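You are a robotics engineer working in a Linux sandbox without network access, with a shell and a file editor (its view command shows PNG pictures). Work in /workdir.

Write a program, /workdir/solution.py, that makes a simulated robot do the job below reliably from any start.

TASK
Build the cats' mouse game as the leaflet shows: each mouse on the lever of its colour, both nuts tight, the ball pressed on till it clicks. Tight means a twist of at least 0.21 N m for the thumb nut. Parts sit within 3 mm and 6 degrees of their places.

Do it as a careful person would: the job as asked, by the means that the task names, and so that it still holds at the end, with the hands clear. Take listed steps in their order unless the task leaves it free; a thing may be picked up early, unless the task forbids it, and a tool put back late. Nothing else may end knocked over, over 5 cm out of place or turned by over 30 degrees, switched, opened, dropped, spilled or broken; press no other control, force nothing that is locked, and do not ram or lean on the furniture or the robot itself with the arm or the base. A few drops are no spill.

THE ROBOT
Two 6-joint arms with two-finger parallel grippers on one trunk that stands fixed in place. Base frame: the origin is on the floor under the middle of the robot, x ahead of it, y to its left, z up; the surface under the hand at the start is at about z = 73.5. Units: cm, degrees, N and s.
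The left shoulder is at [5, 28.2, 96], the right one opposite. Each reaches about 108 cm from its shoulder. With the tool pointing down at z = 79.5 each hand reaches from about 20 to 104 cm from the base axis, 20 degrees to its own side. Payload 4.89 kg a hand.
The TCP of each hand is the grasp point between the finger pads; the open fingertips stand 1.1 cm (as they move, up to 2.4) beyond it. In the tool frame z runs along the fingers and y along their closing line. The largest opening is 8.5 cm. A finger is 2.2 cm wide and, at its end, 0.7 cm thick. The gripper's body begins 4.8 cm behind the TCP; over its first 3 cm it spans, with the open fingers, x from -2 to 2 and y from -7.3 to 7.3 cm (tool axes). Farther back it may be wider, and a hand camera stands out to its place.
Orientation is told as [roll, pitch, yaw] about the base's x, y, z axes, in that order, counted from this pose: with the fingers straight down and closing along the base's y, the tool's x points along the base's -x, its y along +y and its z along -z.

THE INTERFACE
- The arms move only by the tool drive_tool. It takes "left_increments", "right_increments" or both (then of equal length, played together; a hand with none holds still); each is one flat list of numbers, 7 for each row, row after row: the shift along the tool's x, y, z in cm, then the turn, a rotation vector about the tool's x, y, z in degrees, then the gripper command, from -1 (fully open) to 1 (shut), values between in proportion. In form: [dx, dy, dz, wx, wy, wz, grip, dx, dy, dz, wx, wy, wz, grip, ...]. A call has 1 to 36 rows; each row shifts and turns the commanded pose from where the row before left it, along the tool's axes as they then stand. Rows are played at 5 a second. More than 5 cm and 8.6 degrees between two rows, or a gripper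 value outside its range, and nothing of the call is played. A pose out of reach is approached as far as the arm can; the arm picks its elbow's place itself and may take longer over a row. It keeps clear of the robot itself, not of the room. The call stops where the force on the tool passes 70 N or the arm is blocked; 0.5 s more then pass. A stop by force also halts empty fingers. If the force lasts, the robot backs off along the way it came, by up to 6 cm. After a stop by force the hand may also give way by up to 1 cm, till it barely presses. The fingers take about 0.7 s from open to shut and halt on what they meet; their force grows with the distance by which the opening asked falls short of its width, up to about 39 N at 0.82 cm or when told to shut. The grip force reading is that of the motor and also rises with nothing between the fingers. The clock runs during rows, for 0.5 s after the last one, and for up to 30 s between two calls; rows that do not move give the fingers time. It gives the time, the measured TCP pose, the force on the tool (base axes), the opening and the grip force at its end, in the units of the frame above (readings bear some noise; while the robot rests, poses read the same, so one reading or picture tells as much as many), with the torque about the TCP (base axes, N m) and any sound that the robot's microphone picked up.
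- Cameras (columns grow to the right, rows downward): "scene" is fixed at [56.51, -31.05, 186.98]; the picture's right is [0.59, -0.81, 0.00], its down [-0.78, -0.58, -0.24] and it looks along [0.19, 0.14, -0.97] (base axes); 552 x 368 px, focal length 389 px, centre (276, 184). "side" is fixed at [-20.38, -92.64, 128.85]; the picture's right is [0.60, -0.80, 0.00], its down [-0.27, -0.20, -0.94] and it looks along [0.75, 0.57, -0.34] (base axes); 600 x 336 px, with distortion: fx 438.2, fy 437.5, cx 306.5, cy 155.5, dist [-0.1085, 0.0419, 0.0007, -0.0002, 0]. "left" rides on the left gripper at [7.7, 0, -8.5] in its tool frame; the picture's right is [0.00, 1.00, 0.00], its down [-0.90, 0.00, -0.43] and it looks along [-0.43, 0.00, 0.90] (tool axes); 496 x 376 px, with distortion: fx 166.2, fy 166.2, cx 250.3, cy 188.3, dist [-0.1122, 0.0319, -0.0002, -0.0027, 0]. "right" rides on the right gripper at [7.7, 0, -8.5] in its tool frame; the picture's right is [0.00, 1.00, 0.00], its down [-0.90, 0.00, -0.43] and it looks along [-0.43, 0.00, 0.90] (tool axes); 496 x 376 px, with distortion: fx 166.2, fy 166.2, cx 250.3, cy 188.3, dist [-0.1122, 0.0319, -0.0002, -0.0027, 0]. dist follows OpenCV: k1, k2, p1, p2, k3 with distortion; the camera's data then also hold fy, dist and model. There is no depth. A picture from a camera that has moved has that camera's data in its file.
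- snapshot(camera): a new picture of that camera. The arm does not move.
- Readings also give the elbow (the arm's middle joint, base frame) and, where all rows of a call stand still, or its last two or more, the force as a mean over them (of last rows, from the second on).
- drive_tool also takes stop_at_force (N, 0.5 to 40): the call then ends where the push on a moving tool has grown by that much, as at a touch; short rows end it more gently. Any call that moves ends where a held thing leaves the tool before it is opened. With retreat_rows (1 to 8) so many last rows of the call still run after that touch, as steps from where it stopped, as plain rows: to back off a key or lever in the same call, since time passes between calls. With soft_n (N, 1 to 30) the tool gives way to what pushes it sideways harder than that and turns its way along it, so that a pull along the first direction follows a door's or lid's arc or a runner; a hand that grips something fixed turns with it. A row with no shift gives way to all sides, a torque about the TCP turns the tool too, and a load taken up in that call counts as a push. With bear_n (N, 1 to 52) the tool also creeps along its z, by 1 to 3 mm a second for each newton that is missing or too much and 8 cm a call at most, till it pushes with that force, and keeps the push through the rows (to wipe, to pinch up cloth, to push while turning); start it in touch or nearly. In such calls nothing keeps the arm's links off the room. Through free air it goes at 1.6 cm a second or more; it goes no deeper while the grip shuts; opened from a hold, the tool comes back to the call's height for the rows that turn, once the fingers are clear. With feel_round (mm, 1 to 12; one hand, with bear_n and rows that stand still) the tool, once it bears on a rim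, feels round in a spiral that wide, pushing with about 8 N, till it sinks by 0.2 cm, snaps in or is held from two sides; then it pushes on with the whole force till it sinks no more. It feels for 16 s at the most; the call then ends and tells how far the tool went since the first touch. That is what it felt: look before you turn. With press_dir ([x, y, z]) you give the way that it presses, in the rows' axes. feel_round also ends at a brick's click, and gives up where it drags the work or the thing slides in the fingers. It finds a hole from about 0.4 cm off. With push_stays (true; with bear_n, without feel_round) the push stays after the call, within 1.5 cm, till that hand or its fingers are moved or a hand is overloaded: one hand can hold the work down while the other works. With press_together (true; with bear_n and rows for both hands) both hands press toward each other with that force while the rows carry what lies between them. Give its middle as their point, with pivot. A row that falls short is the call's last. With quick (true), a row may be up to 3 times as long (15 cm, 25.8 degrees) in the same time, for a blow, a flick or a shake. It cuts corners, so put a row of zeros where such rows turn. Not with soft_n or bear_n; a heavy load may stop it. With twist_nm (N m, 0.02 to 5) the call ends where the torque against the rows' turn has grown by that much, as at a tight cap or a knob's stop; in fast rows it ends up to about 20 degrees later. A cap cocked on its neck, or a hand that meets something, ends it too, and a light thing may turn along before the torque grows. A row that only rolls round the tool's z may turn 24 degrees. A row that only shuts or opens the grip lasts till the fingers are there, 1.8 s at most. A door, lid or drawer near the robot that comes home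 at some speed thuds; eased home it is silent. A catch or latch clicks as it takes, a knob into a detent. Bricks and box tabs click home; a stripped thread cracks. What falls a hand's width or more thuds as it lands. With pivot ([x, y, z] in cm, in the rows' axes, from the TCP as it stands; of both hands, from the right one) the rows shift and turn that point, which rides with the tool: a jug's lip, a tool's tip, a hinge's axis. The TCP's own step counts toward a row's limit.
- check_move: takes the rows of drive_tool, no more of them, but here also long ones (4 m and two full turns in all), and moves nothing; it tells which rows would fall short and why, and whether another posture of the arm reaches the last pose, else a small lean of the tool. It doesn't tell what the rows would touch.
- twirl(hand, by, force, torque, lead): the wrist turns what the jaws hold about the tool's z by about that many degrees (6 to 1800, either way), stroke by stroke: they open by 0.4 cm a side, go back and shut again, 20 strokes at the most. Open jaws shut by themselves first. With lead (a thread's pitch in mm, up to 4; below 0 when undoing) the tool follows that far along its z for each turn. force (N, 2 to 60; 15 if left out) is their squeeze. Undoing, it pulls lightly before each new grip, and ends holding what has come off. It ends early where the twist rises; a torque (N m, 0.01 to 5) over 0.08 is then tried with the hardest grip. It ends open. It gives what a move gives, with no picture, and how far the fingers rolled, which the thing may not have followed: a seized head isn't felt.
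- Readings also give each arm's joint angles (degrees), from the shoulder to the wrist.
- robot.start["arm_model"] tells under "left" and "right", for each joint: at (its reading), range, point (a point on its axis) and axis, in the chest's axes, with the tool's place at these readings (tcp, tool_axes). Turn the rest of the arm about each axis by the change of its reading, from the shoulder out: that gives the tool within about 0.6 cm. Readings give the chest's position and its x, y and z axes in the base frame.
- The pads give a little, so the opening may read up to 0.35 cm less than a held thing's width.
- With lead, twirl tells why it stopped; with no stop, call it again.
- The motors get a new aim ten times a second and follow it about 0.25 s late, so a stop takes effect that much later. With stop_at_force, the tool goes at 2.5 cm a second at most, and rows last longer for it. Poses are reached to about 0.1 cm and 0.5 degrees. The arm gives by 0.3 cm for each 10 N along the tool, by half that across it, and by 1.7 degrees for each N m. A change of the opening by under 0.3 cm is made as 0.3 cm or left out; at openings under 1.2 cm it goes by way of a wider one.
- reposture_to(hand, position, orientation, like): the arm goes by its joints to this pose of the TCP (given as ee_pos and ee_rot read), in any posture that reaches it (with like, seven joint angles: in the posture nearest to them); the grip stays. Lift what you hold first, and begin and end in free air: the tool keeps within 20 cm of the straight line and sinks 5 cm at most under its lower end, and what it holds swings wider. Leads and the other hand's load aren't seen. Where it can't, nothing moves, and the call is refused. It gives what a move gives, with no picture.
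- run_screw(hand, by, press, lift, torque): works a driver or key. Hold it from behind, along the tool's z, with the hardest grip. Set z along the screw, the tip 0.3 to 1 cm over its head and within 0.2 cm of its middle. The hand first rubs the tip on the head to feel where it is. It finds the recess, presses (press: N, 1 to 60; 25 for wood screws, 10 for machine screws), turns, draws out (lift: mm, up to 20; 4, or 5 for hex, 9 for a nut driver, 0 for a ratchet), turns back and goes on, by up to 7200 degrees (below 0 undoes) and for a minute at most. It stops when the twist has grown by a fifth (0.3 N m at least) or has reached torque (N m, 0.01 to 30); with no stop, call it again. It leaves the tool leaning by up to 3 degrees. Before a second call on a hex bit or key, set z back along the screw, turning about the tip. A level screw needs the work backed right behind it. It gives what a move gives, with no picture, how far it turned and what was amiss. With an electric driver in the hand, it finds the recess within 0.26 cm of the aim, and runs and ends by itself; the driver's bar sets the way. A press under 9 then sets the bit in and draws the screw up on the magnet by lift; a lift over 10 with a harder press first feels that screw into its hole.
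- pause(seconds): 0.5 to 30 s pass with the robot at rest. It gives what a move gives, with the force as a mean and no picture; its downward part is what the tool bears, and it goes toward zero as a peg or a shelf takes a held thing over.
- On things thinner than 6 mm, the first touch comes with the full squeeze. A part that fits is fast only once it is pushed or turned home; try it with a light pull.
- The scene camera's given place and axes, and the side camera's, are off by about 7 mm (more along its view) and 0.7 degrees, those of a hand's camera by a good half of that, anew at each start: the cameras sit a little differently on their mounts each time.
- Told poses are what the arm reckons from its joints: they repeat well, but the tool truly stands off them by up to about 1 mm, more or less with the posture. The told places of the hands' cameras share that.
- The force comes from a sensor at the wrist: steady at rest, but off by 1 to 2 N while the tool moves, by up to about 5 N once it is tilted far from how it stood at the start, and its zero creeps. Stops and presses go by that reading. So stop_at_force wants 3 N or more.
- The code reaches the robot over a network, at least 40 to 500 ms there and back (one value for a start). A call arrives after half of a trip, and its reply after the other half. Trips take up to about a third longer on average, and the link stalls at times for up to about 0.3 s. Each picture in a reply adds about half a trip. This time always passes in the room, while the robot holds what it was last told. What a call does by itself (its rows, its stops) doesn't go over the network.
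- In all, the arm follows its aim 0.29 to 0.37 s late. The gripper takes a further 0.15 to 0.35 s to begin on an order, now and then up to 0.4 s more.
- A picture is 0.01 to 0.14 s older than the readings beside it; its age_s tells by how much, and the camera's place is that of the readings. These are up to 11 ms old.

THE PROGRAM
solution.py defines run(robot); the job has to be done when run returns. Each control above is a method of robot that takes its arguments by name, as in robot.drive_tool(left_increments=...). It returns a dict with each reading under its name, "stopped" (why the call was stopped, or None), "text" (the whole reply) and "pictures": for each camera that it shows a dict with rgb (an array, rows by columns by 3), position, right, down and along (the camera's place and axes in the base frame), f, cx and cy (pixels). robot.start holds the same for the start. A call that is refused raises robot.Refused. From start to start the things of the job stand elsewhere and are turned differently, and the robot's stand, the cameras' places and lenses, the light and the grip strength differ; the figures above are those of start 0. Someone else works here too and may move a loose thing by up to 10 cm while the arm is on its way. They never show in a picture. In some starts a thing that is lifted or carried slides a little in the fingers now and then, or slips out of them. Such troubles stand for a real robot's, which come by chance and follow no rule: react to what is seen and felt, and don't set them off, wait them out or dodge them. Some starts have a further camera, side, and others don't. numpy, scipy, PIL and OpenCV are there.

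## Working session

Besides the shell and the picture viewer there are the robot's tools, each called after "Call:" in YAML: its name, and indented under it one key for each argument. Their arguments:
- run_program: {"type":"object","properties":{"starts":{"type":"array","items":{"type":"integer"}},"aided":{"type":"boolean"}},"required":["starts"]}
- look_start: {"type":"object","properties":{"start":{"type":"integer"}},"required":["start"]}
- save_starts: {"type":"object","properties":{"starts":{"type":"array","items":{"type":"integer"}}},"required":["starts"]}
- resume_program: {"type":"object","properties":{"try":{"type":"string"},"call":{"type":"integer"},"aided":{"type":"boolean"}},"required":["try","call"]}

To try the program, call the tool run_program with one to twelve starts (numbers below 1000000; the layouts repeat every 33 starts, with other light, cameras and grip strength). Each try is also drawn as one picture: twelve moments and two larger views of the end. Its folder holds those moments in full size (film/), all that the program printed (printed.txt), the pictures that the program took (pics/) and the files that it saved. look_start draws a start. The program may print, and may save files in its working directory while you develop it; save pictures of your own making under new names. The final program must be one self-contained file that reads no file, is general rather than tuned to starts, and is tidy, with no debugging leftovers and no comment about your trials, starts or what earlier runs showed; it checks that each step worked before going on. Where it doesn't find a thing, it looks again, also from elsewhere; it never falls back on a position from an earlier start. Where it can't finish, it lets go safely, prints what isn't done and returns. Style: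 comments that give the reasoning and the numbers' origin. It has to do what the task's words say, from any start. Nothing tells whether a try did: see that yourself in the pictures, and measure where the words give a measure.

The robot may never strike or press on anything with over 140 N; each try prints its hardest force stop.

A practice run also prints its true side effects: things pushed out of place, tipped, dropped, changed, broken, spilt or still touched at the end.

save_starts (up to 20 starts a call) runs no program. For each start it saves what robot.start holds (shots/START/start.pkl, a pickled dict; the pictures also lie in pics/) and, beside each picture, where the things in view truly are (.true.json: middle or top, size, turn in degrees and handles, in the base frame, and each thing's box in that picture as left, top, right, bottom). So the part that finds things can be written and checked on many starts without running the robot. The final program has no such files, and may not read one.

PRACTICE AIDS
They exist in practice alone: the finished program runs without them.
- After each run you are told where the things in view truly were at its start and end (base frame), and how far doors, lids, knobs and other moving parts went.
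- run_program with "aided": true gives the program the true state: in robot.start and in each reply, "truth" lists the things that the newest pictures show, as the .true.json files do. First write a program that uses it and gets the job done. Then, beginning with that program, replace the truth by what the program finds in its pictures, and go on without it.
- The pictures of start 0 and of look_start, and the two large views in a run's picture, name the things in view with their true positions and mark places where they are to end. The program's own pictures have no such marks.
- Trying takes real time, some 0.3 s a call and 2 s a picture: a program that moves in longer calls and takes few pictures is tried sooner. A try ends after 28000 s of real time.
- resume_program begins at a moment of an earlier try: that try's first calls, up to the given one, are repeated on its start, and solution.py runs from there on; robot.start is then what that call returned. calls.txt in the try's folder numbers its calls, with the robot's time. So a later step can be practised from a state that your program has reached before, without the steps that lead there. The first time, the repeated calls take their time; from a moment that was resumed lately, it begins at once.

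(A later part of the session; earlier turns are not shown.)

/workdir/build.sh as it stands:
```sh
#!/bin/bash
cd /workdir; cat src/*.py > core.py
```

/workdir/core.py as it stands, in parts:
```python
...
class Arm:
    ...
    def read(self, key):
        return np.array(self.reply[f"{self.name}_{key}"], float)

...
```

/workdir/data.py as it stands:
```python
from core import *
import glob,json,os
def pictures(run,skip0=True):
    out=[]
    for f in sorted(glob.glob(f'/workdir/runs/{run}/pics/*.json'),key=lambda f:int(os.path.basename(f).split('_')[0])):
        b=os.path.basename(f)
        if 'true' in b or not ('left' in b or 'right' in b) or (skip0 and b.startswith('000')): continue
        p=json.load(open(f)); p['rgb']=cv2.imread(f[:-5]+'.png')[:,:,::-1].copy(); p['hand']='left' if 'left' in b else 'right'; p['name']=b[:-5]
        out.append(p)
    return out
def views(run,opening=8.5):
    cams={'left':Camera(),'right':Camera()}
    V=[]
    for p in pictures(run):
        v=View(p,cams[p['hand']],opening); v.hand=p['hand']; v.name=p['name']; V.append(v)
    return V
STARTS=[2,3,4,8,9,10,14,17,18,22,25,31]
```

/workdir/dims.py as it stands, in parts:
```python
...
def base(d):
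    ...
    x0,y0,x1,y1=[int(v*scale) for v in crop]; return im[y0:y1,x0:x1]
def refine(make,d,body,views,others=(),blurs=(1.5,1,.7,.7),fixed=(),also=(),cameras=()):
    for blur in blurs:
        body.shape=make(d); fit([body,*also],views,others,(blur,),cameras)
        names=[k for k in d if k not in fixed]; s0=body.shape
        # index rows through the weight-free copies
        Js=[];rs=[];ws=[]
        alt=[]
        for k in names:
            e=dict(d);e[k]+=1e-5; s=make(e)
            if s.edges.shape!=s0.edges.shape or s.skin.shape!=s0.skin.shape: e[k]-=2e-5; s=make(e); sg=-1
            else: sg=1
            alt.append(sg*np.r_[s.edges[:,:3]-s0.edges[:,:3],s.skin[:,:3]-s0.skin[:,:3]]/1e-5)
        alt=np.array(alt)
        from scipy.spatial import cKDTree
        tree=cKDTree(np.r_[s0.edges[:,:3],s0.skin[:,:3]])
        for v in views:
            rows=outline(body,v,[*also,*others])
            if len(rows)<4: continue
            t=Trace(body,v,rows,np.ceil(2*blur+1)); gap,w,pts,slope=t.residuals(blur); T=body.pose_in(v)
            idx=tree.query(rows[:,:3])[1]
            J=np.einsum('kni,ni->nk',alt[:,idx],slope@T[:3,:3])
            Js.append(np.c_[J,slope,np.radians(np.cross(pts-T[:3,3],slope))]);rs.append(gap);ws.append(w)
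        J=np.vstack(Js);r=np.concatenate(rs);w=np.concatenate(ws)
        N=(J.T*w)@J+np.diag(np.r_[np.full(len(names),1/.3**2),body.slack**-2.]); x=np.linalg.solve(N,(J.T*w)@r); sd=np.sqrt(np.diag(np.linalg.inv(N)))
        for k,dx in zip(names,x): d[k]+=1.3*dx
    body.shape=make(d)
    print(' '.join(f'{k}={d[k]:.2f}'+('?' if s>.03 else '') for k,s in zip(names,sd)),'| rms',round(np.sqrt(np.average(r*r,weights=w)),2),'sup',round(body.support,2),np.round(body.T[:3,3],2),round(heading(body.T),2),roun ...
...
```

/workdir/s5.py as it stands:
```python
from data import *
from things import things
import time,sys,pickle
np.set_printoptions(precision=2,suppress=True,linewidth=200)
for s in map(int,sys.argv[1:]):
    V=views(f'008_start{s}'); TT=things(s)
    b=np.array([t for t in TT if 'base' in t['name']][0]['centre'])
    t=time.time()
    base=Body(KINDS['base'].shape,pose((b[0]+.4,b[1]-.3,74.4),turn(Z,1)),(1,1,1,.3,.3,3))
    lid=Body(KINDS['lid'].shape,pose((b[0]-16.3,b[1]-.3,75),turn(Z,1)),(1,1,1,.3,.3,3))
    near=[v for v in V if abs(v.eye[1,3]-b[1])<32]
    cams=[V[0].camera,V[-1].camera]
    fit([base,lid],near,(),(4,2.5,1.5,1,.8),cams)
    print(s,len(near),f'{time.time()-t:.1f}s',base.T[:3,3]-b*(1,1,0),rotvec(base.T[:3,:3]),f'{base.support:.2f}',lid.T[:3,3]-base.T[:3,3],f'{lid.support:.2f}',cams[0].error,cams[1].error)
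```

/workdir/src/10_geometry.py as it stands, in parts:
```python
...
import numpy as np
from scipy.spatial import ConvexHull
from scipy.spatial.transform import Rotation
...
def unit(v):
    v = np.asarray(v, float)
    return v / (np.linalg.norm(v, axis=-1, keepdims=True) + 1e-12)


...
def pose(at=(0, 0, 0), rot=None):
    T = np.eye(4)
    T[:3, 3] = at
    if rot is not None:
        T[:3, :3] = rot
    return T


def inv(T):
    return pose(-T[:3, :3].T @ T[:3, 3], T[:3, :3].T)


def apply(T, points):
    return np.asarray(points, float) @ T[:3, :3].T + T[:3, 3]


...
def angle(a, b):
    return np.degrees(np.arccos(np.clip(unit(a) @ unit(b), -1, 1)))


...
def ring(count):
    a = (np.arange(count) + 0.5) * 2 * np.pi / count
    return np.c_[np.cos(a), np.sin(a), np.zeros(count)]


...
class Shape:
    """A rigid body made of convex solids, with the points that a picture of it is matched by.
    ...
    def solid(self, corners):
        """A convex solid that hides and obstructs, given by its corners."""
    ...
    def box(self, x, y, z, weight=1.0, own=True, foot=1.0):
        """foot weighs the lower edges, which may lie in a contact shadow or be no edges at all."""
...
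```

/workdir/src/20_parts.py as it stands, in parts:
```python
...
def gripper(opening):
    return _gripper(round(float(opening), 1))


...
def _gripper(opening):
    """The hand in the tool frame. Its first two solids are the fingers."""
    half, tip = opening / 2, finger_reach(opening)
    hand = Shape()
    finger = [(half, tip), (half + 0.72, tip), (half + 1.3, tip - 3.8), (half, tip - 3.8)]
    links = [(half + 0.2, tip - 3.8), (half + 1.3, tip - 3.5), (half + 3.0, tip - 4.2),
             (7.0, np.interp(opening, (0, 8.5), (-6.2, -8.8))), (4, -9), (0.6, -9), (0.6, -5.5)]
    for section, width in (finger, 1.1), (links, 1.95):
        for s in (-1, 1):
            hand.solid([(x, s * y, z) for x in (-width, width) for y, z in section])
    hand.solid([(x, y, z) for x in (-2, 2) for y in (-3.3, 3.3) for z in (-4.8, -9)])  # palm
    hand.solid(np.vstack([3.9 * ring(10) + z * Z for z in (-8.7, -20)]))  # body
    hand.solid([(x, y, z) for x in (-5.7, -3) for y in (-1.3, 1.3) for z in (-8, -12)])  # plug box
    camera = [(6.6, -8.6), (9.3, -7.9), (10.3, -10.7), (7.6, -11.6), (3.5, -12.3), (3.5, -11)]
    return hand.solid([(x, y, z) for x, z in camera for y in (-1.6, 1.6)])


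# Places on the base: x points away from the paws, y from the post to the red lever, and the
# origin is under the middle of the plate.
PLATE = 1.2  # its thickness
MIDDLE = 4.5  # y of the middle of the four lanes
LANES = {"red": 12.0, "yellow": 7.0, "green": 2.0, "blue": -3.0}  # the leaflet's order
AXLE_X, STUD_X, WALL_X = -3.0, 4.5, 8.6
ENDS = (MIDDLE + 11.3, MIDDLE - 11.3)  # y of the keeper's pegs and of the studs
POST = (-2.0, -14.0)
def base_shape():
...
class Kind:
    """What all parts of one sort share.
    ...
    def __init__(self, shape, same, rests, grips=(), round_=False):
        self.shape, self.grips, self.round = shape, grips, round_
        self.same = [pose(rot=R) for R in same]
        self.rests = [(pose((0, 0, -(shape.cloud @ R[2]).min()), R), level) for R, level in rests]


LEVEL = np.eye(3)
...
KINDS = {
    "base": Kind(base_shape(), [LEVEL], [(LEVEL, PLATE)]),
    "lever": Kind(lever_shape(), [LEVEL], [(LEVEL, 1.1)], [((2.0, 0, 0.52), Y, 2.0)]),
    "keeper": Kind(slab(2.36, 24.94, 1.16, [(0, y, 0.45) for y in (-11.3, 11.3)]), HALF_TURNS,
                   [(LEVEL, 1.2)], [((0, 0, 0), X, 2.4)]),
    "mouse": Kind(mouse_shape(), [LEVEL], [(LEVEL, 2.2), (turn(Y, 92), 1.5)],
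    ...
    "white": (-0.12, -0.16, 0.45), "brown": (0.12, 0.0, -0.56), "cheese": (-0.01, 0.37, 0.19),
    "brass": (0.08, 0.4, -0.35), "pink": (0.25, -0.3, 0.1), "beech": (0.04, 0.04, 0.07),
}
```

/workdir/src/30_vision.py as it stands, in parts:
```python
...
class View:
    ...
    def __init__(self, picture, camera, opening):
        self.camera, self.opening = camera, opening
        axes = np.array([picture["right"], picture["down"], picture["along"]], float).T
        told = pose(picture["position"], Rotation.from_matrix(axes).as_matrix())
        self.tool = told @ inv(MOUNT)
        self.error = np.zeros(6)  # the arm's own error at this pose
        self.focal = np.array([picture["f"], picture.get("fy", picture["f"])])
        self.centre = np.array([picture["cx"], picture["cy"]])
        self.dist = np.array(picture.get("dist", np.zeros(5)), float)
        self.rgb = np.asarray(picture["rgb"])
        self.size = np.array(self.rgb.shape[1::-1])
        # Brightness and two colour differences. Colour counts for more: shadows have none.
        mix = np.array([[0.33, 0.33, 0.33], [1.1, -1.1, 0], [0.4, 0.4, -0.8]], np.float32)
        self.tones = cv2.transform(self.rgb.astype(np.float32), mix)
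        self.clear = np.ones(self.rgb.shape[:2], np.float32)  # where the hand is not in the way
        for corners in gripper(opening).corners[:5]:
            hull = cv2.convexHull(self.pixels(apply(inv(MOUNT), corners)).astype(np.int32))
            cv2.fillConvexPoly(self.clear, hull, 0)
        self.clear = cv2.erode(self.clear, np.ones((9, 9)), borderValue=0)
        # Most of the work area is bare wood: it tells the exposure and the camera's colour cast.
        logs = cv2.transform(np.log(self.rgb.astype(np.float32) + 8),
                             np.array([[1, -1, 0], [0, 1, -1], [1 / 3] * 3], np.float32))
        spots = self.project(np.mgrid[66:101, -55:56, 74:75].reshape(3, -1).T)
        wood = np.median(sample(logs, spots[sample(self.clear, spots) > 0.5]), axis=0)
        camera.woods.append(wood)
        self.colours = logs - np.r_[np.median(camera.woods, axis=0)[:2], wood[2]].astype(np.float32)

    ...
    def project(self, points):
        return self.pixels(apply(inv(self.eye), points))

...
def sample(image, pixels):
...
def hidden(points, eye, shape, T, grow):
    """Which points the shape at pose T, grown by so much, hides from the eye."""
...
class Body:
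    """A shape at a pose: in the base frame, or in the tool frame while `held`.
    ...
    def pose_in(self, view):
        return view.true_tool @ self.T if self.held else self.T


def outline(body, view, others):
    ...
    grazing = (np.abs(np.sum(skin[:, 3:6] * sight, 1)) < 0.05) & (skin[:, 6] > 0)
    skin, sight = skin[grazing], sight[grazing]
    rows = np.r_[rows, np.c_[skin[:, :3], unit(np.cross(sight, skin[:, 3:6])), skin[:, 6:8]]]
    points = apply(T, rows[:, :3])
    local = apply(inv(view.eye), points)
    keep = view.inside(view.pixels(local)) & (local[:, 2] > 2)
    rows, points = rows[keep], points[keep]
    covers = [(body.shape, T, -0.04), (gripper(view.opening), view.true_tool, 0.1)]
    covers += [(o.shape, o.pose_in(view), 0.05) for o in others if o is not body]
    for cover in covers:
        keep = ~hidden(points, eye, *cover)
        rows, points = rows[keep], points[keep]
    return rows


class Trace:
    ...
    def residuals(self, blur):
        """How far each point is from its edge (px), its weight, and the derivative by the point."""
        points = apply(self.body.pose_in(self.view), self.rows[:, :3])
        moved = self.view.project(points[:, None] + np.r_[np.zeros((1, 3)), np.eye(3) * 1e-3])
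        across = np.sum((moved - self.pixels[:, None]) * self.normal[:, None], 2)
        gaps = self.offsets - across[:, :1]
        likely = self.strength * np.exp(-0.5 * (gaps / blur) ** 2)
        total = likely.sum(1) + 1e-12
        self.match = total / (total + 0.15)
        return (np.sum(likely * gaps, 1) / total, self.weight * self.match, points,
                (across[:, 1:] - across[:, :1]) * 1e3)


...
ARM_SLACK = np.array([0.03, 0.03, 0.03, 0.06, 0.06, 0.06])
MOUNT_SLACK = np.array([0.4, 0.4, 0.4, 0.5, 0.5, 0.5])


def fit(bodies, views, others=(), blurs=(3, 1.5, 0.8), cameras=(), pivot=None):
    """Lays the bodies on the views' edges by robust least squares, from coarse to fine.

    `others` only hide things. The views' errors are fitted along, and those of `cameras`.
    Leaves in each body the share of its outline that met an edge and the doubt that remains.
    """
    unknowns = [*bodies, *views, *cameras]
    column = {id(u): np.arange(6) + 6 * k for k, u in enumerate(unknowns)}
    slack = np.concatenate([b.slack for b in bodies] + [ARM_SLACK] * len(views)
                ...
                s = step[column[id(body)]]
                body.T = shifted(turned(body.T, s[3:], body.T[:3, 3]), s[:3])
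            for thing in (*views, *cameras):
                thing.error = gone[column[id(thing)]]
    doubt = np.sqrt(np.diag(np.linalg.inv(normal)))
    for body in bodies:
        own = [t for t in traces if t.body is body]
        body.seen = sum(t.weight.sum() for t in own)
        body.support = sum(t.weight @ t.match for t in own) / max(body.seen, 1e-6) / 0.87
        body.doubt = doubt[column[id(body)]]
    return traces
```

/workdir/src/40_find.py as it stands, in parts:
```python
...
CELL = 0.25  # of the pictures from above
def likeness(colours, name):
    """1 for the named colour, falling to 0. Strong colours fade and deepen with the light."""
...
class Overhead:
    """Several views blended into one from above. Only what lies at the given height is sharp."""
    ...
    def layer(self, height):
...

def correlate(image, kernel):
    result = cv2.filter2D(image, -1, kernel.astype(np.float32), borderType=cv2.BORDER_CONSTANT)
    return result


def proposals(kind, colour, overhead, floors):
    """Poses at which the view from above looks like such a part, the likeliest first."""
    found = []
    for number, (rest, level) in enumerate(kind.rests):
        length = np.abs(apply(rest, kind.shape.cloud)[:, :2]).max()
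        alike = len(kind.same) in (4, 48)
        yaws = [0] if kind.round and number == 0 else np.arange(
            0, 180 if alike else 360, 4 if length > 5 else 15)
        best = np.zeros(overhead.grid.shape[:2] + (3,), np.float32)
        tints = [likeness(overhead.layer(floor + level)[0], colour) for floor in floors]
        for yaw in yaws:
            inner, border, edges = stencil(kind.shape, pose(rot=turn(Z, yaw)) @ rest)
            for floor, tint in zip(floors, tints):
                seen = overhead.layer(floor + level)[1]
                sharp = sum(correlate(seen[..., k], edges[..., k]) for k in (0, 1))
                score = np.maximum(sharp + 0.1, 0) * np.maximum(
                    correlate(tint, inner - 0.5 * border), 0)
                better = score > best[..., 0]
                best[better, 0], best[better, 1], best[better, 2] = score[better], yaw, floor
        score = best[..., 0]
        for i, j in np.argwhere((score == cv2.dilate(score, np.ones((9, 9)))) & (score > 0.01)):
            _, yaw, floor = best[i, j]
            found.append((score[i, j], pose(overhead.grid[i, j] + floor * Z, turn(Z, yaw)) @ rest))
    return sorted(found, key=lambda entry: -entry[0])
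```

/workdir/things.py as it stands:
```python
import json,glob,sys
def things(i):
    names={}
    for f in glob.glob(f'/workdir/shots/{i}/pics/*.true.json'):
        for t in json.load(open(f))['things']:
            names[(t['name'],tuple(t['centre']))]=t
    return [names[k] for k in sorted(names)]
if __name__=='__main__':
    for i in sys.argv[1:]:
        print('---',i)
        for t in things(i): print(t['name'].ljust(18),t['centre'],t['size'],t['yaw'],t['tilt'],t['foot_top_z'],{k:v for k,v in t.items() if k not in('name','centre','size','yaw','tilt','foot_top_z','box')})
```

```bash
cd /workdir && python3 - <<'EOF'
s=open('src/20_parts.py').read()
a=s.index("    hand.solid(np.vstack([3.9 * ring(10)"); b=s.index("# Places on the base")
s=s[:a]+'''    return hand


# What lies behind the camera's view: the gripper's body, its plug box, the camera on its stalk.
HAND_BACK = Shape().solid(np.vstack([3.9 * ring(10) + z * Z for z in (-8.7, -20)]))
HAND_BACK.solid([(x, y, z) for x in (-5.7, -3) for y in (-1.3, 1.3) for z in (-8, -12)])
HAND_BACK.solid([(x, y, z) for y in (-1.6, 1.6) for x, z in [
    (6.6, -8.6), (9.3, -7.9), (10.3, -10.7), (7.6, -11.6), (3.5, -12.3), (3.5, -11)]])

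'''+s[b:]
open('src/20_parts.py','w').write(s)
s=open('src/30_vision.py').read()
s=s.replace("gripper(opening).corners[:5]","gripper(opening).corners")
open('src/30_vision.py','w').write(s)
EOF
./build.sh; python3 s5.py 2 3 4 8 9 10 > tmp/o1 & python3 s5.py 14 17 18 22 25 31 > tmp/o2; wait; cat tmp/o1 tmp/o2
```

```text
2 13 1.5s [-0.01 -0.13 74.48] [-0.17 -0.29 -0.08] 0.90 [-16.6   -0.52   0.49] 0.97 [ 0.15 -0.21  0.32 -0.37  0.13 -0.07] [ 0.11 -0.04  0.03  0.37  0.04  0.6 ]
3 12 1.3s [ 0.05 -0.14 74.56] [-0.24 -0.04 -0.03] 0.94 [-16.62  -0.55   0.54] 0.98 [0.19 0.23 0.44 0.38 0.2  0.39] [ 0.53  0.14  0.07  0.12 -0.04  0.35]
4 12 1.3s [ 0.07 -0.12 74.64] [-0.15 -0.13 -0.04] 0.93 [-16.59  -0.56   0.49] 0.98 [ 0.24  0.    0.82  0.15  0.1  -0.22] [-0.06  0.16 -0.63 -0.03  0.04  0.17]
8 13 1.4s [-0.04 -0.08 74.5 ] [-0.16 -0.09 -0.02] 0.91 [-16.6   -0.55   0.53] 0.98 [-0.15 -0.01  0.69  0.04  0.13  0.51] [-0.28 -0.02  0.38 -0.3  -0.13  0.26]
9 13 1.5s [ 0.13 -0.11 74.51] [-0.16 -0.16  0.07] 0.93 [-16.62  -0.56   0.5 ] 0.98 [-0.35  0.01 -0.34  0.08  0.05 -0.11] [ 0.16  0.18  0.46  0.59 -0.03  0.15]
10 13 1.4s [ 0.04 -0.08 74.5 ] [-0.12 -0.01  0.01] 0.94 [-16.59  -0.56   0.52] 0.98 [ 0.22 -0.12 -0.02  0.1   0.24  0.37] [-0.01  0.2   0.35  0.26 -0.18 -0.31]
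14 13 1.4s [ 0.03 -0.05 74.45] [-0.15 -0.13  0.01] 0.93 [-16.62  -0.57   0.51] 0.99 [-0.01  0.32 -0.02  0.19 -0.05  0.12] [ 0.51  0.12 -1.25 -0.16  0.3  -0.67]
17 13 1.4s [ 0.02 -0.09 74.42] [-0.19 -0.13 -0.1 ] 0.91 [-16.62  -0.51   0.53] 0.97 [ 0.25  0.1  -0.18  0.28  0.27 -0.26] [ 0.35  0.37  0.19  0.12 -0.21 -0.14]
18 12 1.3s [-0.02 -0.08 74.44] [-0.17 -0.07 -0.08] 0.92 [-16.62  -0.51   0.56] 0.97 [ 0.15  0.21 -0.43  0.31 -0.25 -0.27] [-0.14  0.02  0.02  0.33 -0.16  0.08]
22 13 1.4s [ 0.01 -0.17 74.5 ] [-0.17  0.01  0.03] 0.94 [-16.61  -0.55   0.55] 0.99 [ 0.1  -0.11 -0.49  0.42  0.1   0.32] [ 0.45  0.04 -0.79 -0.08 -0.23 -0.02]
25 13 1.4s [-0.01 -0.06 74.5 ] [-0.07  0.1   0.09] 0.94 [-16.61  -0.57   0.56] 0.98 [ 0.22 -0.    1.09 -0.14  0.14  0.31] [-0.02  0.1  -0.98  0.17 -0.26  0.33]
31 12 1.3s [ 0.03 -0.08 74.58] [-0.19 -0.15 -0.02] 0.94 [-16.63  -0.56   0.5 ] 0.98 [ 0.42  0.26 -0.05  0.44  0.09  0.11] [-0.35  0.14 -0.07 -0.03 -0.15 -0.22]
```

```bash
cd /workdir && python3 - <<'EOF'
s=open('src/30_vision.py').read()
s=s.replace("MOUNT_SLACK = np.array([0.4, 0.4, 0.4, 0.5, 0.5, 0.5])","MOUNT_SLACK = np.array([0.35, 0.35, 0.7, 0.4, 0.4, 0.4])")
s=s.replace("cameras=(), pivot=None)","cameras=())")
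# others that are far from the lines of sight need no test
s=s.replace('''    covers += [(o.shape, o.pose_in(view), 0.05) for o in others if o is not body]
    for cover in covers:
        keep = ~hidden(points, eye, *cover)
        rows, points = rows[keep], points[keep]
    return rows
''','''    covers += [(o.shape, o.pose_in(view), 0.05) for o in others if o is not body]
    for cover in covers:
        keep = ~hidden(points, eye, *cover)
        rows, points = rows[keep], points[keep]
    return rows
''')
open('src/30_vision.py','w').write(s)
s=open('src/40_find.py').read()
s=s.replace('''def correlate(image, kernel):
    result = cv2.filter2D(image, -1, kernel.astype(np.float32), borderType=cv2.BORDER_CONSTANT)
    return result
''','''def correlate(image, kernel):
    return cv2.filter2D(image, -1, kernel.astype(np.float32), borderType=cv2.BORDER_CONSTANT)
''')
s=s.replace('''def proposals(kind, colour, overhead, floors):''','''def proposals(kind, colour, overhead, floors, yaws=None):''')
s=s.replace('''        length = np.abs(apply(rest, kind.shape.cloud)[:, :2]).max()
        alike = len(kind.same) in (4, 48)
        yaws = [0] if kind.round and number == 0 else np.arange(
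            0, 180 if alike else 360, 4 if length > 5 else 15)
''','''        turns = np.arange(0, 180 if len(kind.same) in (4, 48) else 360, 5 if kind.size > 5 else 15)
''')
s=s.replace("        for yaw in yaws:\n","        for yaw in yaws or ([0] if kind.round and number == 0 else turns):\n")
s+='''

def colour_share(body, colour, views, others):
    """How much of the body's visible bulk has the colour."""
    points = body.shape.cloud[::len(body.shape.cloud) // 150 + 1]
    points = points + 0.25 * unit(points.mean(0) - points)
    shares = []
    for view in views:
        spots, eye = apply(body.pose_in(view), points), view.eye[:3, 3]
        for other in others:
            spots = spots[~hidden(spots, eye, other.shape, other.pose_in(view), 0)]
        pixels = view.project(spots)
        shares += [*likeness(sample(view.colours, pixels[sample(view.clear, pixels) > 0.5]), colour)]
    return np.mean(shares) if shares else 0.0


def best_views(views, point, count):
    """The nearest views that show the point."""
    showing = [v for v in views if sample(v.clear, v.project(point)) > 0.5]
    return sorted(showing, key=lambda v: np.linalg.norm(v.eye[:3, 3] - point))[:count]
'''
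open('src/40_find.py','w').write(s)
s=open('src/20_parts.py').read()
s=s.replace('''        self.same = [pose(rot=R) for R in same]
''','''        self.size = np.linalg.norm(shape.cloud, axis=1).max()
        self.same = np.array([pose(rot=R) for R in same])
''')
s=s.replace('''    "base": Kind(base_shape(), [LEVEL], [(LEVEL, PLATE)]),''','''    "board": Kind(Shape().box((-17.5, 17.5), (-45, 45), (-0.9, 0), foot=0.3), [LEVEL],
                  [(LEVEL, 0.9)]),
    "base": Kind(base_shape(), [LEVEL], [(LEVEL, PLATE)], [((AXLE_X, MIDDLE - 5, 3.5), Y, 2.75)]),''')
s=s.replace('''"beech": (0.04, 0.04, 0.07),
''','''"beech": (0.04, 0.04, 0.07),
    "birch": (-0.02, -0.01, 0.03),
''')
open('src/20_parts.py','w').write(s)
EOF
cat > src/45_scene.py <<'EOF'
# ----------------------------------------------------------------------------------------------
# The scene: what is where.
# ----------------------------------------------------------------------------------------------

TABLE = 73.5  # as the task gives it
BOARD = TABLE + 0.9  # the top of the loose board that the game lies on

FLAT = (0.8, 0.8, 0.05, 0.1, 0.1, 4)  # the slack of a thing that is known to lie flat
LOOSE = (0.8, 0.8, 0.6, 8, 8, 8)  # and of one that may lean


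class Part(Body):
    def __init__(self, kind, colour):
        super().__init__(KINDS[kind].shape, None)
        self.sort, self.kind, self.colour = kind, KINDS[kind], colour
        self.name = f"{colour} {kind}"
        self.on_base = None  # its pose on the base, once it is built in

    @property
    def centre(self):
        return apply(self.T, (self.shape.cloud.min(0) + self.shape.cloud.max(0)) / 2)


def depth_in(points, body):
    """How deep the points lie inside the body; below 0 outside."""
    points = apply(inv(body.T), points)
    return np.max([-(points @ planes[:, :3].T + planes[:, 3]).max(1)
                   for planes, _, _ in body.shape.solids], axis=0)


class Scene:
    def __init__(self):
        self.board, self.base = Part("board", "birch"), Part("base", "beech")
        # Big and plain ones come first: what they explain is not mistaken for a smaller part.
        self.parts = [Part(*entry) for entry in [
            ("lid", "cheese"), ("keeper", "brown"), ("wall", "white"),
            *(("lever", colour) for colour in LANES), *[("drum", "teal")] * 2,
            *[("drum", "beige")] * 2, *[("block", "white")] * 2, ("ball", "pink"),
            *(("mouse", colour) for colour in LANES), *[("nut", "brass")] * 2]]

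    def bodies(self, but=None, near=None, radius=30):
        """The things whose places are known."""
        known = [b for b in (self.base, *self.parts) if b is not but and b.T is not None]
        return [b for b in known if near is None or b.held
                or np.linalg.norm(b.T[:2, 3] - near[:2]) < radius + b.kind.size]

    def judge(self, part, T, views, slack=LOOSE, blurs=(3, 1.5, 0.9)):
        """Fits the part from pose T on; returns the fitted body and how well it is borne out."""
        body = Body(part.shape, T, slack)
        others = self.bodies(part, T[:3, 3], 12)
        if not views:
            return body, 0.0
        fit([body], views, others, blurs)
        fill = colour_share(body, part.colour, views, others)
        return body, min(body.support, 1) ** 2 * min(fill / 0.5, 1) * min(body.seen / 12, 1)

    def find(self, part, overhead, floors=(TABLE, BOARD)):
        """Looks for a part in a view from above, and sets its pose if it is there."""
        part.T, tried, best, top = None, 0, (None, 0.4), None
        for score, T in proposals(part.kind, part.colour, overhead, floors):
            points = apply(T, part.shape.cloud[::5])
            if any(np.mean(depth_in(points, b) > -0.3) > 0.2 for b in self.bodies(None, T[:3, 3], 5)
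                   if not b.held):
                continue
            top = top or score
            if score < 0.5 * top or tried == 8:
                break
            tried += 1
            found = self.judge(part, T, best_views(overhead.views, points.mean(0), 4))
            best = max(best, found, key=lambda entry: entry[1])
        if best[0] is not None:
            part.T = best[0].T
        return best[1] if best[0] else 0

    def find_base(self, views):
        """Finds the base and the board, and with them how the cameras sit on the hands."""
        overhead = Overhead(views, (56, -90), (122, 76))
        found = proposals(self.base.kind, self.base.colour, overhead, [BOARD])
        if not found:
            return False
        self.base.T, self.base.slack = found[0][1], np.array(FLAT)
        near = [v for v in views if abs(v.eye[1, 3] - self.base.T[1, 3]) < 34]
        fit([self.base], near, (), (4, 2.5, 1.5, 1), {v.camera for v in near})
        found = proposals(self.board.kind, self.board.colour, overhead, [TABLE], (-2, 0, 2))
        if not found or self.base.support < 0.7:
            return False
        self.board.T, self.board.slack = found[0][1], np.array(FLAT)
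        fit([self.board], views, [self.base])
        return self.board.support > 0.5

    def find_parts(self, views):
        middle = self.board.T[:2, 3]
        overhead = Overhead(views, middle - (29, 67), middle + (30, 67))
        for part in self.parts:
            if part.T is None:
                part.merit = self.find(part, overhead)
EOF
./build.sh; cat > s6.py <<'EOF'
from data import *
from things import things
import time,sys,pickle
np.set_printoptions(precision=2,suppress=True,linewidth=200)
def check(S,s):
    TT=things(s); out=[]
    for p in S.parts:
        if p.T is None: out.append(f'{p.name} MISSING'); continue
        tr=[t for t in TT if p.sort in t['name'] and (p.colour in t['name'] or p.sort not in('lever','mouse','drum'))]
        tilt=angle(p.T[:3,2],Z); tilt=min(tilt,180-tilt) if len(p.kind.same) in(4,48) else tilt
        if tr:
            t=min(tr,key=lambda t:np.linalg.norm(p.centre-t['centre'])); d=np.linalg.norm(p.centre-t['centre'])
            if p.sort=='drum' and d>4: t=None
            elif d>.35 or abs(tilt-t['tilt'])>5 or p.merit<.7: out.append(f"{p.name} m{p.merit:.2f} d={p.centre-t['centre']} tilt {tilt:.0f}/{t['tilt']}")
        else: t=None
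        if t is None: out.append(f'[{p.name} m{p.merit:.2f} {p.centre} t{tilt:.0f}]')
    return out
if __name__=='__main__':
  for s in map(int,sys.argv[1:]):
    V=views(f'008_start{s}'); t=time.time(); S=Scene(); ok=S.find_base(V); t1=time.time(); S.find_parts(V)
    print(s,ok,f'{t1-t:.0f}+{time.time()-t1:.0f}s',S.base.T[:3,3],S.board.T[:3,3]-S.base.T[:3,3],f'{S.board.support:.2f}',*check(S,s),flush=True)
    pickle.dump(([b.T for b in (S.board,S.base,*S.parts)],V[0].camera.error,V[-1].camera.error),open(f'tmp/scene{s}.pkl','wb'))
EOF
export OMP_NUM_THREADS=1; python3 s6.py 2 3 4 8 9 10 > tmp/o1 & python3 s6.py 14 17 18 22 25 31 > tmp/o2; wait; cat tmp/o1 tmp/o2
```

```text
2 True 3+28s [93.68 -3.14 74.41] [-10.63 -22.38  -0.12] 0.72 brown keeper m0.88 d=[ 0.01 -0.06 -0.2 ] tilt 17/0 red lever m0.73 d=[-0.16 -0.22 -0.28] tilt 2/0 [teal drum m0.91 [72.35 29.57 76.24] t0] [beige drum m0.91 [ 69.42 -37.01  75.95] t12] beige drum MISSING [pink ball m0.99 [67.8   4.48 75.14] t74] blue mouse m0.45 d=[ -0.2  -81.02  -1.17] tilt 4/0 [brass nut m0.96 [ 76.37 -40.44  75.12] t3] [brass nut m0.80 [70.47 38.52 74.25] t10]
3 True 3+28s [ 88.76 -13.13  74.47] [-10.42  22.72  -0.23] 0.75 red lever m0.82 d=[-0.07 -0.14 -0.11] tilt 9/0 [teal drum m0.94 [87.54 35.12 75.5 ] t3] [beige drum m0.99 [ 71.01 -47.66  76.43] t2] [pink ball m0.78 [ 75.06 -31.64  75.91] t1] yellow mouse m0.67 d=[ 0.1  -0.03 -0.24] tilt 3/0 [brass nut m0.96 [64.94 32.93 74.37] t1] [brass nut m0.93 [ 64.27 -55.04  74.38] t2]
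4 True 3+28s [88.78  1.87 74.51] [-10.43 -22.59  -0.17] 0.70 [teal drum m0.45 [65.18 45.99 76.46] t87] [beige drum m0.96 [ 71.06 -32.57  76.41] t1] [pink ball m0.95 [ 72.18 -16.52  76.79] t7] yellow mouse m0.59 d=[-16.36 -83.99  -0.48] tilt 12/0 [brass nut m0.96 [76.5  36.76 75.24] t5] [brass nut m0.83 [81.08 46.1  74.47] t9]
8 True 3+28s [ 88.66 -18.09  74.43] [-4.7  22.6  -0.22] 0.79 white wall m0.70 d=[ 2.9  48.42 -1.77] tilt 10/0 [teal drum m0.94 [65.58 29.92 75.47] t2] [beige drum m0.91 [ 71.17 -50.63  76.36] t2] [pink ball m0.97 [ 63.62 -23.4   75.27] t76] [brass nut m0.97 [74.96 37.09 74.3 ] t6] [brass nut m0.94 [ 70.65 -59.84  75.14] t4]
9 True 3+29s [88.83 -3.1  74.43] [-10.47 -22.2   -0.05] 0.76 brown keeper m0.93 d=[ 0.07  0.03 -0.15] tilt 9/0 red lever MISSING [teal drum m0.95 [67.77 38.08 76.36] t1] [beige drum m0.91 [ 67.53 -36.42  76.43] t4] [pink ball m0.91 [ 68.75 -20.22  76.11] t79] red mouse m0.90 d=[ 0.15 -0.08 -0.31] tilt 87/92 yellow mouse m0.53 d=[  1.66 -91.9   -0.2 ] tilt 3/0 blue mouse MISSING [brass nut m0.84 [65.6  30.22 74.32] t6] [brass nut m0.50 [50.66 17.44 74.7 ] t8]
10 True 3+28s [ 88.75 -18.09  74.44] [ 4.13 22.56  0.04] 0.75 [teal drum m0.93 [77.73 34.43 75.59] t1] [beige drum m0.97 [ 68.83 -51.7   76.38] t2] white block m0.70 d=[ 48.16 -26.48   1.79] tilt 85/90 white block m0.65 d=[ 59.06 -42.78   1.1 ] tilt 85/90 pink ball MISSING [brass nut m0.98 [ 69.6  -60.16  75.22] t1] [brass nut m0.94 [85.67 33.91 74.39] t3]
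14 True 3+28s [93.73 -8.05 74.43] [-4.72 -0.02 -0.2 ] 0.89 brown keeper m0.88 d=[-0.02 -0.01 -0.19] tilt 13/0 [teal drum m0.97 [69.38 27.16 75.95] t12] [beige drum m0.93 [ 81.68 -50.22  76.31] t1] [pink ball m0.89 [ 78.42 -34.74  75.76] t7] yellow mouse m0.91 d=[  6.81 -66.49  -0.22] tilt 9/0 [brass nut m0.97 [81.83 23.82 75.2 ] t3] [brass nut m0.68 [68.88 16.72 74.9 ] t6]
17 True 3+27s [ 93.72 -18.11  74.38] [-10.64  22.9   -0.47] 0.78 red lever m0.87 d=[-0.13 -0.12 -0.14] tilt 7/0 [teal drum m0.88 [95.34 31.14 75.36] t5] [beige drum m0.63 [ 68.98 -57.74  75.9 ] t10] [pink ball m0.69 [ 81.17 -40.17  75.7 ] t13] red mouse m0.68 d=[ 0.03 -0.02  0.03] tilt 4/0 yellow mouse m0.63 d=[ 0.11  0.04 -0.36] tilt 4/0 green mouse m0.69 d=[ 0.   -0.03 -0.05] tilt 1/0 [brass nut m0.89 [87.45 29.1  74.33] t2] [brass nut m0.75 [ 80.59 -49.62  75.08] t7]
18 True 3+28s [ 88.69 -13.06  74.4 ] [-10.39  22.46  -0.02] 0.72 [teal drum m0.96 [68.14 25.71 76.41] t2] [beige drum m0.93 [ 64.18 -46.75  75.93] t11] [pink ball m0.94 [ 71.32 -32.21  76.12] t77] green mouse m0.84 d=[-0.01 -0.09 -0.38] tilt 2/0 [brass nut m0.93 [77.7  37.89 74.32] t6] [brass nut m0.91 [ 65.33 -54.11  74.43] t8]
22 True 3+28s [ 88.72 -18.17  74.45] [-10.45  22.44  -0.19] 0.71 [teal drum m0.93 [70.98 16.44 76.4 ] t1] [beige drum m0.97 [ 70.89 -52.62  76.44] t1] [pink ball m0.97 [ 69.16 -39.77  76.16] t76] [brass nut m0.97 [ 64.57 -58.48  74.41] t0] [brass nut m0.87 [70.77 27.94 74.54] t12]Traceback (most recent call last):
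  File "/workdir/s6.py", line 20, in <module>
    V=views(f'008_start{s}'); t=time.time(); S=Scene(); ok=S.find_base(V); t1=time.time(); S.find_parts(V)
                                                                                           ~~~~~~~~~~~~^^^
  File "/workdir/core.py", line 785, in find_parts
    middle = self.board.T[:2, 3]
             ~~~~~~~~~~~~^^^^^^^
TypeError: 'NoneType' object is not subscriptable
```

```bash
cd /workdir && python3 - <<'EOF'
s=open('src/45_scene.py').read()
a=s.index("        found = proposals(self.board.kind"); b=s.index("    def find_parts")
s=s[:a]+'''        # The table is 135 wide and begins 6 before the board, which lies in its middle.
        def middle(axis, edges):
            lines = [np.roll(overhead.layer(z)[1][..., 0].mean(1 - axis) * (1 - 2 * axis),
                             -round(offset / CELL)) for offset, z in edges]
            return overhead.low[axis] + CELL * np.argmax(gaussian_filter1d(sum(lines), 1.5))

        self.board.T = pose((middle(0, [(-23.5, TABLE), (-17.5, BOARD), (17.5, BOARD)]),
                             middle(1, [(-67.5, TABLE), (-45, BOARD), (45, BOARD), (67.5, TABLE)]),
                             BOARD))
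        self.board.slack = np.array(FLAT)
        fit([self.board], views, [self.base])
        return min(self.base.support, self.board.support) > 0.3

'''+s[b:]
s=s.replace("self.base = Part(\"board\", \"birch\"), Part(\"base\", \"beech\")","self.base = Body(BOARD_SHAPE, None), Part(\"base\", \"beech\")")
s=s.replace("FLAT = (0.8","BOARD_SHAPE = Shape().box((-17.5, 17.5), (-45, 45), (TABLE - BOARD, 0), foot=0.3)\n\nFLAT = (0.8")
s=s.replace('''            *(("mouse", colour) for colour in LANES), *[("nut", "brass")] * 2]]''','''            *[("nut", "brass")] * 2, *(("mouse", colour) for colour in LANES)]]''')
s=s.replace("return body, min(body.support, 1) ** 2 * min(fill / 0.5, 1) * min(body.seen / 12, 1)","body.fill = fill\n        return body, body.support * min(fill / 0.6, 1) * min(body.seen / 12, 1)")
s=s.replace("(None, 0.4)","(None, 0.25)")
s=s.replace("            best = max(best, found,","            part.log.append((score, found[0], found[1]))\n            best = max(best, found,")
s=s.replace("        part.T, tried,","        part.log = []\n        part.T, tried,")
open('src/45_scene.py','w').write(s)
s=open('src/20_parts.py').read()
a=s.index('    "board": Kind('); b=s.index('    "base": Kind(')
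s=s[:a]+s[b:]
s=s.replace('    "birch": (-0.02, -0.01, 0.03),\n','')
open('src/20_parts.py','w').write(s)
s=open('src/40_find.py').read()
s=s.replace("floors, yaws=None):","floors):").replace("for yaw in yaws or ([0] if kind.round and number == 0 else turns):","for yaw in [0] if kind.round and number == 0 else turns:")
open('src/40_find.py','w').write(s)
s=open('src/30_vision.py').read()
s=s.replace('''        self.match = total / (total + 0.15)
        return (np.sum(likely * gaps, 1) / total, self.weight * self.match, points,''','''        self.match = likely.max(1)
        return (np.sum(likely * gaps, 1) / total, self.weight * total / (total + 0.15), points,''')
s=s.replace(" / max(body.seen, 1e-6) / 0.87"," / max(body.seen, 1e-6)")
open('src/30_vision.py','w').write(s)
s=open('src/10_geometry.py').read()
s=s.replace("from scipy.spatial import ConvexHull","from scipy.ndimage import gaussian_filter1d\nfrom scipy.spatial import ConvexHull")
open('src/10_geometry.py','w').write(s)
s=open('s6.py').read()
a=s.index("def check"); b=s.index("if __name__")
s=s[:a]+'''def check(S,s):
    TT=things(s); out=[]
    for p in S.parts:
        tr=[t for t in TT if p.sort in t['name'] and (p.colour in t['name'] or p.sort not in('lever','mouse','drum'))]
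        bad=p.T is None
        if not bad:
            tilt=angle(p.T[:3,2],Z); tilt=min(tilt,180-tilt) if len(p.kind.same) in(4,48) else tilt
            if tr:
                t=min(tr,key=lambda t:np.linalg.norm(p.centre-t['centre'])); d=np.linalg.norm(p.centre-t['centre'])
                bad=(d>.6 or abs(tilt-t['tilt'])>25) and not(p.sort=='drum' and d>4 and tilt<30)
            bad=bad or p.merit<.5
        if bad: out.append(f"\\n   {p.name} true {[(t['centre'],t['tilt']) for t in tr]} "+' '.join(f"({sc:.2f} {b.T[0,3]:.0f},{b.T[1,3]:.0f} t{angle(b.T[:3,2],Z):.0f} s{b.support:.2f} f{b.fill:.2f})" for sc,b,m in p.log))
    out.insert(0,' '.join(f'{p.merit*100:.0f}' for p in S.parts))
    return out
'''+s[b:]
open('s6.py','w').write(s)
EOF
./build.sh; cat > all6.sh <<'EOF'
export OMP_NUM_THREADS=1; python3 s6.py 2 3 4 8 9 10 > tmp/o1 & python3 s6.py 14 17 18 22 25 31 > tmp/o2; wait; cat tmp/o1 tmp/o2
EOF
bash all6.sh
```

```text
2 True 3+26s [93.68 -3.14 74.41] [-4.71 -0.   -0.25] 0.74 92 75 90 79 77 77 74 85 84 90 85 95 86 94 92 57 73 63 83 94
3 True 3+27s [ 88.76 -13.13  74.47] [-4.71  0.01 -0.2 ] 0.79 94 86 92 70 82 81 76 90 87 74 52 91 90 60 91 74 56 51 71 89
4 True 3+28s [88.78  1.87 74.51] [-4.7  -0.03 -0.22] 0.78 96 82 94 80 85 82 78 89 84 88 84 92 79 85 93 87 83 77 76 88
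8 True 3+28s [ 88.66 -18.09  74.43] [-4.71  0.02 -0.18] 0.83 93 64 94 76 86 77 79 90 87 83 75 94 92 87 93 90 78 77 65 93
9 True 3+28s [88.83 -3.1  74.43] [-4.72 -0.01 -0.22] 0.76 94 85 92 69 79 80 63 88 85 87 67 93 78 71 82 63 70 66 51 87
10 True 3+28s [ 88.75 -18.09  74.44] [-4.7   0.03 -0.18] 0.78 96 67 96 77 84 80 81 90 86 87 79 90 80 86 94 86 63 70 80 93
14 True 3+27s [93.73 -8.05 74.43] [-4.72 -0.02 -0.2 ] 0.77 96 73 93 79 85 80 79 93 88 88 83 95 92 87 95 91 69 68 91 93
17 True 3+26s [ 93.72 -18.11  74.38] [-4.71  0.05 -0.19] 0.79 84 83 82 76 79 78 56 83 84 73 48 89 88 52 70 59 52 47 51 75 
   beige drum true [([72.8, 35.2, 75.5], 0)] (0.24 69,-58 t10 s0.86 f0.33) (0.23 80,-49 t6 s0.51 f0.08) (0.21 69,-58 t101 s0.50 f0.32) (0.19 79,-48 t78 s0.49 f0.08) (0.17 87,6 t76 s0.42 f0.20) (0.15 88,6 t14 s0.47 f0.20) (0.14 67,39 t76 s0.21 f0.41) (0.14 67,45 t89 s0.28 f0.41) 
   yellow mouse true [([75.3, 24.2, 76.6], 0)] (0.29 75,24 t4 s0.83 f0.34) (0.15 76,27 t79 s0.64 f0.23)
18 True 3+28s [ 88.69 -13.06  74.4 ] [-4.7   0.01 -0.19] 0.79 92 72 82 82 79 78 74 90 88 84 74 94 88 75 86 71 55 89 62 87
22 True 3+29s [ 88.72 -18.17  74.45] [-4.72  0.04 -0.19] 0.81 95 83 96 77 85 82 78 92 87 88 80 92 88 83 93 63 85 70 79 88
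25 False 3+28s [77.4  53.07 74.35] [  6.95 -55.96  -0.68] 0.56 59 80 91 76 53 48 80 83 45 84 76 51 48 74 67 53 40 52 61 90 
   cheese lid true [([72.1, -3.6, 75.0], 0)] (0.49 72,-4 t4 s0.60 f0.59) (0.25 72,-9 t0 s0.48 f0.49) 
   brown keeper true [([88.0, 36.5, 75.0], 0)] (0.60 87,36 t2 s0.80 f0.64) 
   white wall true [([89.2, -44.7, 77.1], 0)] (0.72 90,-45 t0 s0.91 f0.62) 
   red lever true [([91.0, 28.8, 75.7], 0)] (0.51 90,28 t2 s0.76 f0.65) 
   yellow lever true [([91.0, 21.3, 75.7], 0)] (0.50 90,21 t4 s0.58 f0.54) 
   green lever true [([91.0, -27.3, 75.7], 0)] (0.48 91,-27 t5 s0.60 f0.48) (0.26 94,-27 t8 s0.46 f0.41) 
   blue lever true [([91.0, -34.8, 75.7], 0)] (0.64 91,-35 t2 s0.80 f0.71) 
   teal drum true [([65.1, -27.7, 76.1], 15)] (0.67 66,-28 t14 s0.83 f0.74) (0.48 65,-28 t101 s0.51 f0.75) (0.40 86,43 t104 s0.43 f0.77) 
   teal drum true [([65.1, -27.7, 76.1], 15)] (0.40 86,43 t104 s0.45 f0.76) 
   beige drum true [([71.2, 30.5, 76.4], 0)] (0.43 70,30 t2 s0.84 f0.62) (0.42 65,-36 t10 s0.88 f0.52) (0.27 65,-36 t96 s0.51 f0.55) 
   white block true [([63.9, -2.6, 76.7], 10), ([74.4, 14.8, 77.1], 0)] (0.40 64,-3 t86 s0.54 f0.57) (0.35 107,15 t102 s0.34 f0.48) (0.32 75,15 t117 s0.45 f0.60) (0.30 104,-2 t80 s0.48 f0.15) (0.30 63,-4 t5 s0.50 f0.52) (0.29 73,14 t89 s0.38 f0.67) (0.27 102,12 t85 s0.47 f0.23) (0.26 107,23 t75 s0.34 f0.55) 
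   white block true [([63.9, -2.6, 76.7], 10), ([74.4, 14.8, 77.1], 0)] (0.35 107,15 t104 s0.32 f0.47) (0.32 75,15 t116 s0.49 f0.59) (0.30 104,-2 t81 s0.46 f0.15) (0.29 73,14 t87 s0.39 f0.66) (0.27 102,12 t85 s0.49 f0.23) (0.26 107,23 t75 s0.34 f0.55) (0.26 106,15 t9 s0.38 f0.42) (0.26 111,16 t79 s0.32 f0.88) 
   red mouse true [([63.5, -11.7, 75.7], 0)] (0.26 64,-12 t2 s0.72 f0.33) (0.17 65,-11 t93 s0.43 f0.28) (0.16 62,-14 t86 s0.49 f0.28) 
   yellow mouse true [([78.8, 46.1, 74.8], 92)] (0.21 94,21 t20 s0.54 f0.57) (0.11 70,0 t9 s0.54 f0.58) 
   green mouse true [([72.7, -34.6, 76.6], 0)] (0.49 73,-34 t4 s0.84 f0.44) (0.27 73,-36 t101 s0.50 f0.29) 
   blue mouse true [([64.2, 41.2, 75.7], 0)] (0.58 63,40 t1 s0.90 f0.60) (0.37 63,39 t90 s0.58 f0.43) (0.34 63,42 t101 s0.55 f0.42)
31 False 3+28s [83.07 58.08 74.42] [  6.15 -55.82  -0.19] 0.61 86 81 94 70 76 65 71 91 90 82 78 84 76 71 89 55 50 51 73 90 
   cheese lid true [([77.1, 1.4, 75.0], 0)] (0.81 78,2 t2 s0.86 f0.62) 
   brown keeper true [([93.0, 41.5, 75.0], 0)] (0.59 94,42 t1 s0.81 f0.66) 
   red lever true [([96.0, 33.8, 75.7], 0)] (0.58 97,34 t4 s0.70 f0.64) 
   yellow lever true [([96.0, 26.3, 75.7], 0)] (0.54 97,27 t2 s0.76 f0.66) 
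   green lever true [([96.0, -22.3, 75.7], 0)] (0.52 96,-22 t4 s0.65 f0.62) 
   blue lever true [([96.0, -29.8, 75.7], 0)] (0.52 95,-29 t4 s0.73 f0.58) 
   beige drum true [([76.0, 28.0, 76.4], 0)] (0.48 77,28 t2 s0.83 f0.60) (0.42 70,-38 t18 s0.86 f0.54) (0.27 77,28 t84 s0.46 f0.67) (0.25 70,-38 t86 s0.51 f0.59) 
   white block true [([69.0, 11.2, 76.7], 10), ([79.4, 19.8, 77.1], 0)] (0.63 69,12 t89 s0.66 f0.56) (0.57 80,20 t91 s0.58 f0.87) (0.53 70,11 t10 s0.84 f0.60) (0.47 80,20 t1 s0.76 f0.86) (0.36 111,18 t109 s0.34 f0.38) (0.32 81,20 t85 s0.40 f0.63) (0.32 109,11 t105 s0.38 f0.30) 
   white block true [([69.0, 11.2, 76.7], 10), ([79.4, 19.8, 77.1], 0)] (0.57 80,20 t91 s0.56 f0.87) (0.47 80,20 t1 s0.76 f0.86) (0.36 110,18 t110 s0.36 f0.38) (0.32 82,20 t87 s0.40 f0.62) (0.32 109,11 t105 s0.38 f0.31) (0.30 106,-14 t91 s0.56 f0.34) (0.30 116,-20 t91 s0.46 f0.55) (0.29 114,-9 t100 s0.52 f0.64) 
   red mouse true [([68.3, -5.1, 75.7], 0)] (0.50 69,-4 t5 s0.69 f0.43) (0.33 68,-5 t95 s0.50 f0.31) (0.31 69,-1 t89 s0.52 f0.30) 
   yellow mouse true [([69.4, 24.9, 75.7], 0)] (0.23 101,27 t17 s0.59 f0.51) (0.20 95,26 t18 s0.41 f0.63) (0.11 115,-15 t93 s0.67 f0.24) 
   blue mouse true [([88.5, 46.5, 76.6], 0)] (0.47 91,48 t78 s0.67 f0.62) (0.45 89,47 t4 s0.90 f0.64) (0.42 87,46 t102 s0.63 f0.55)
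```

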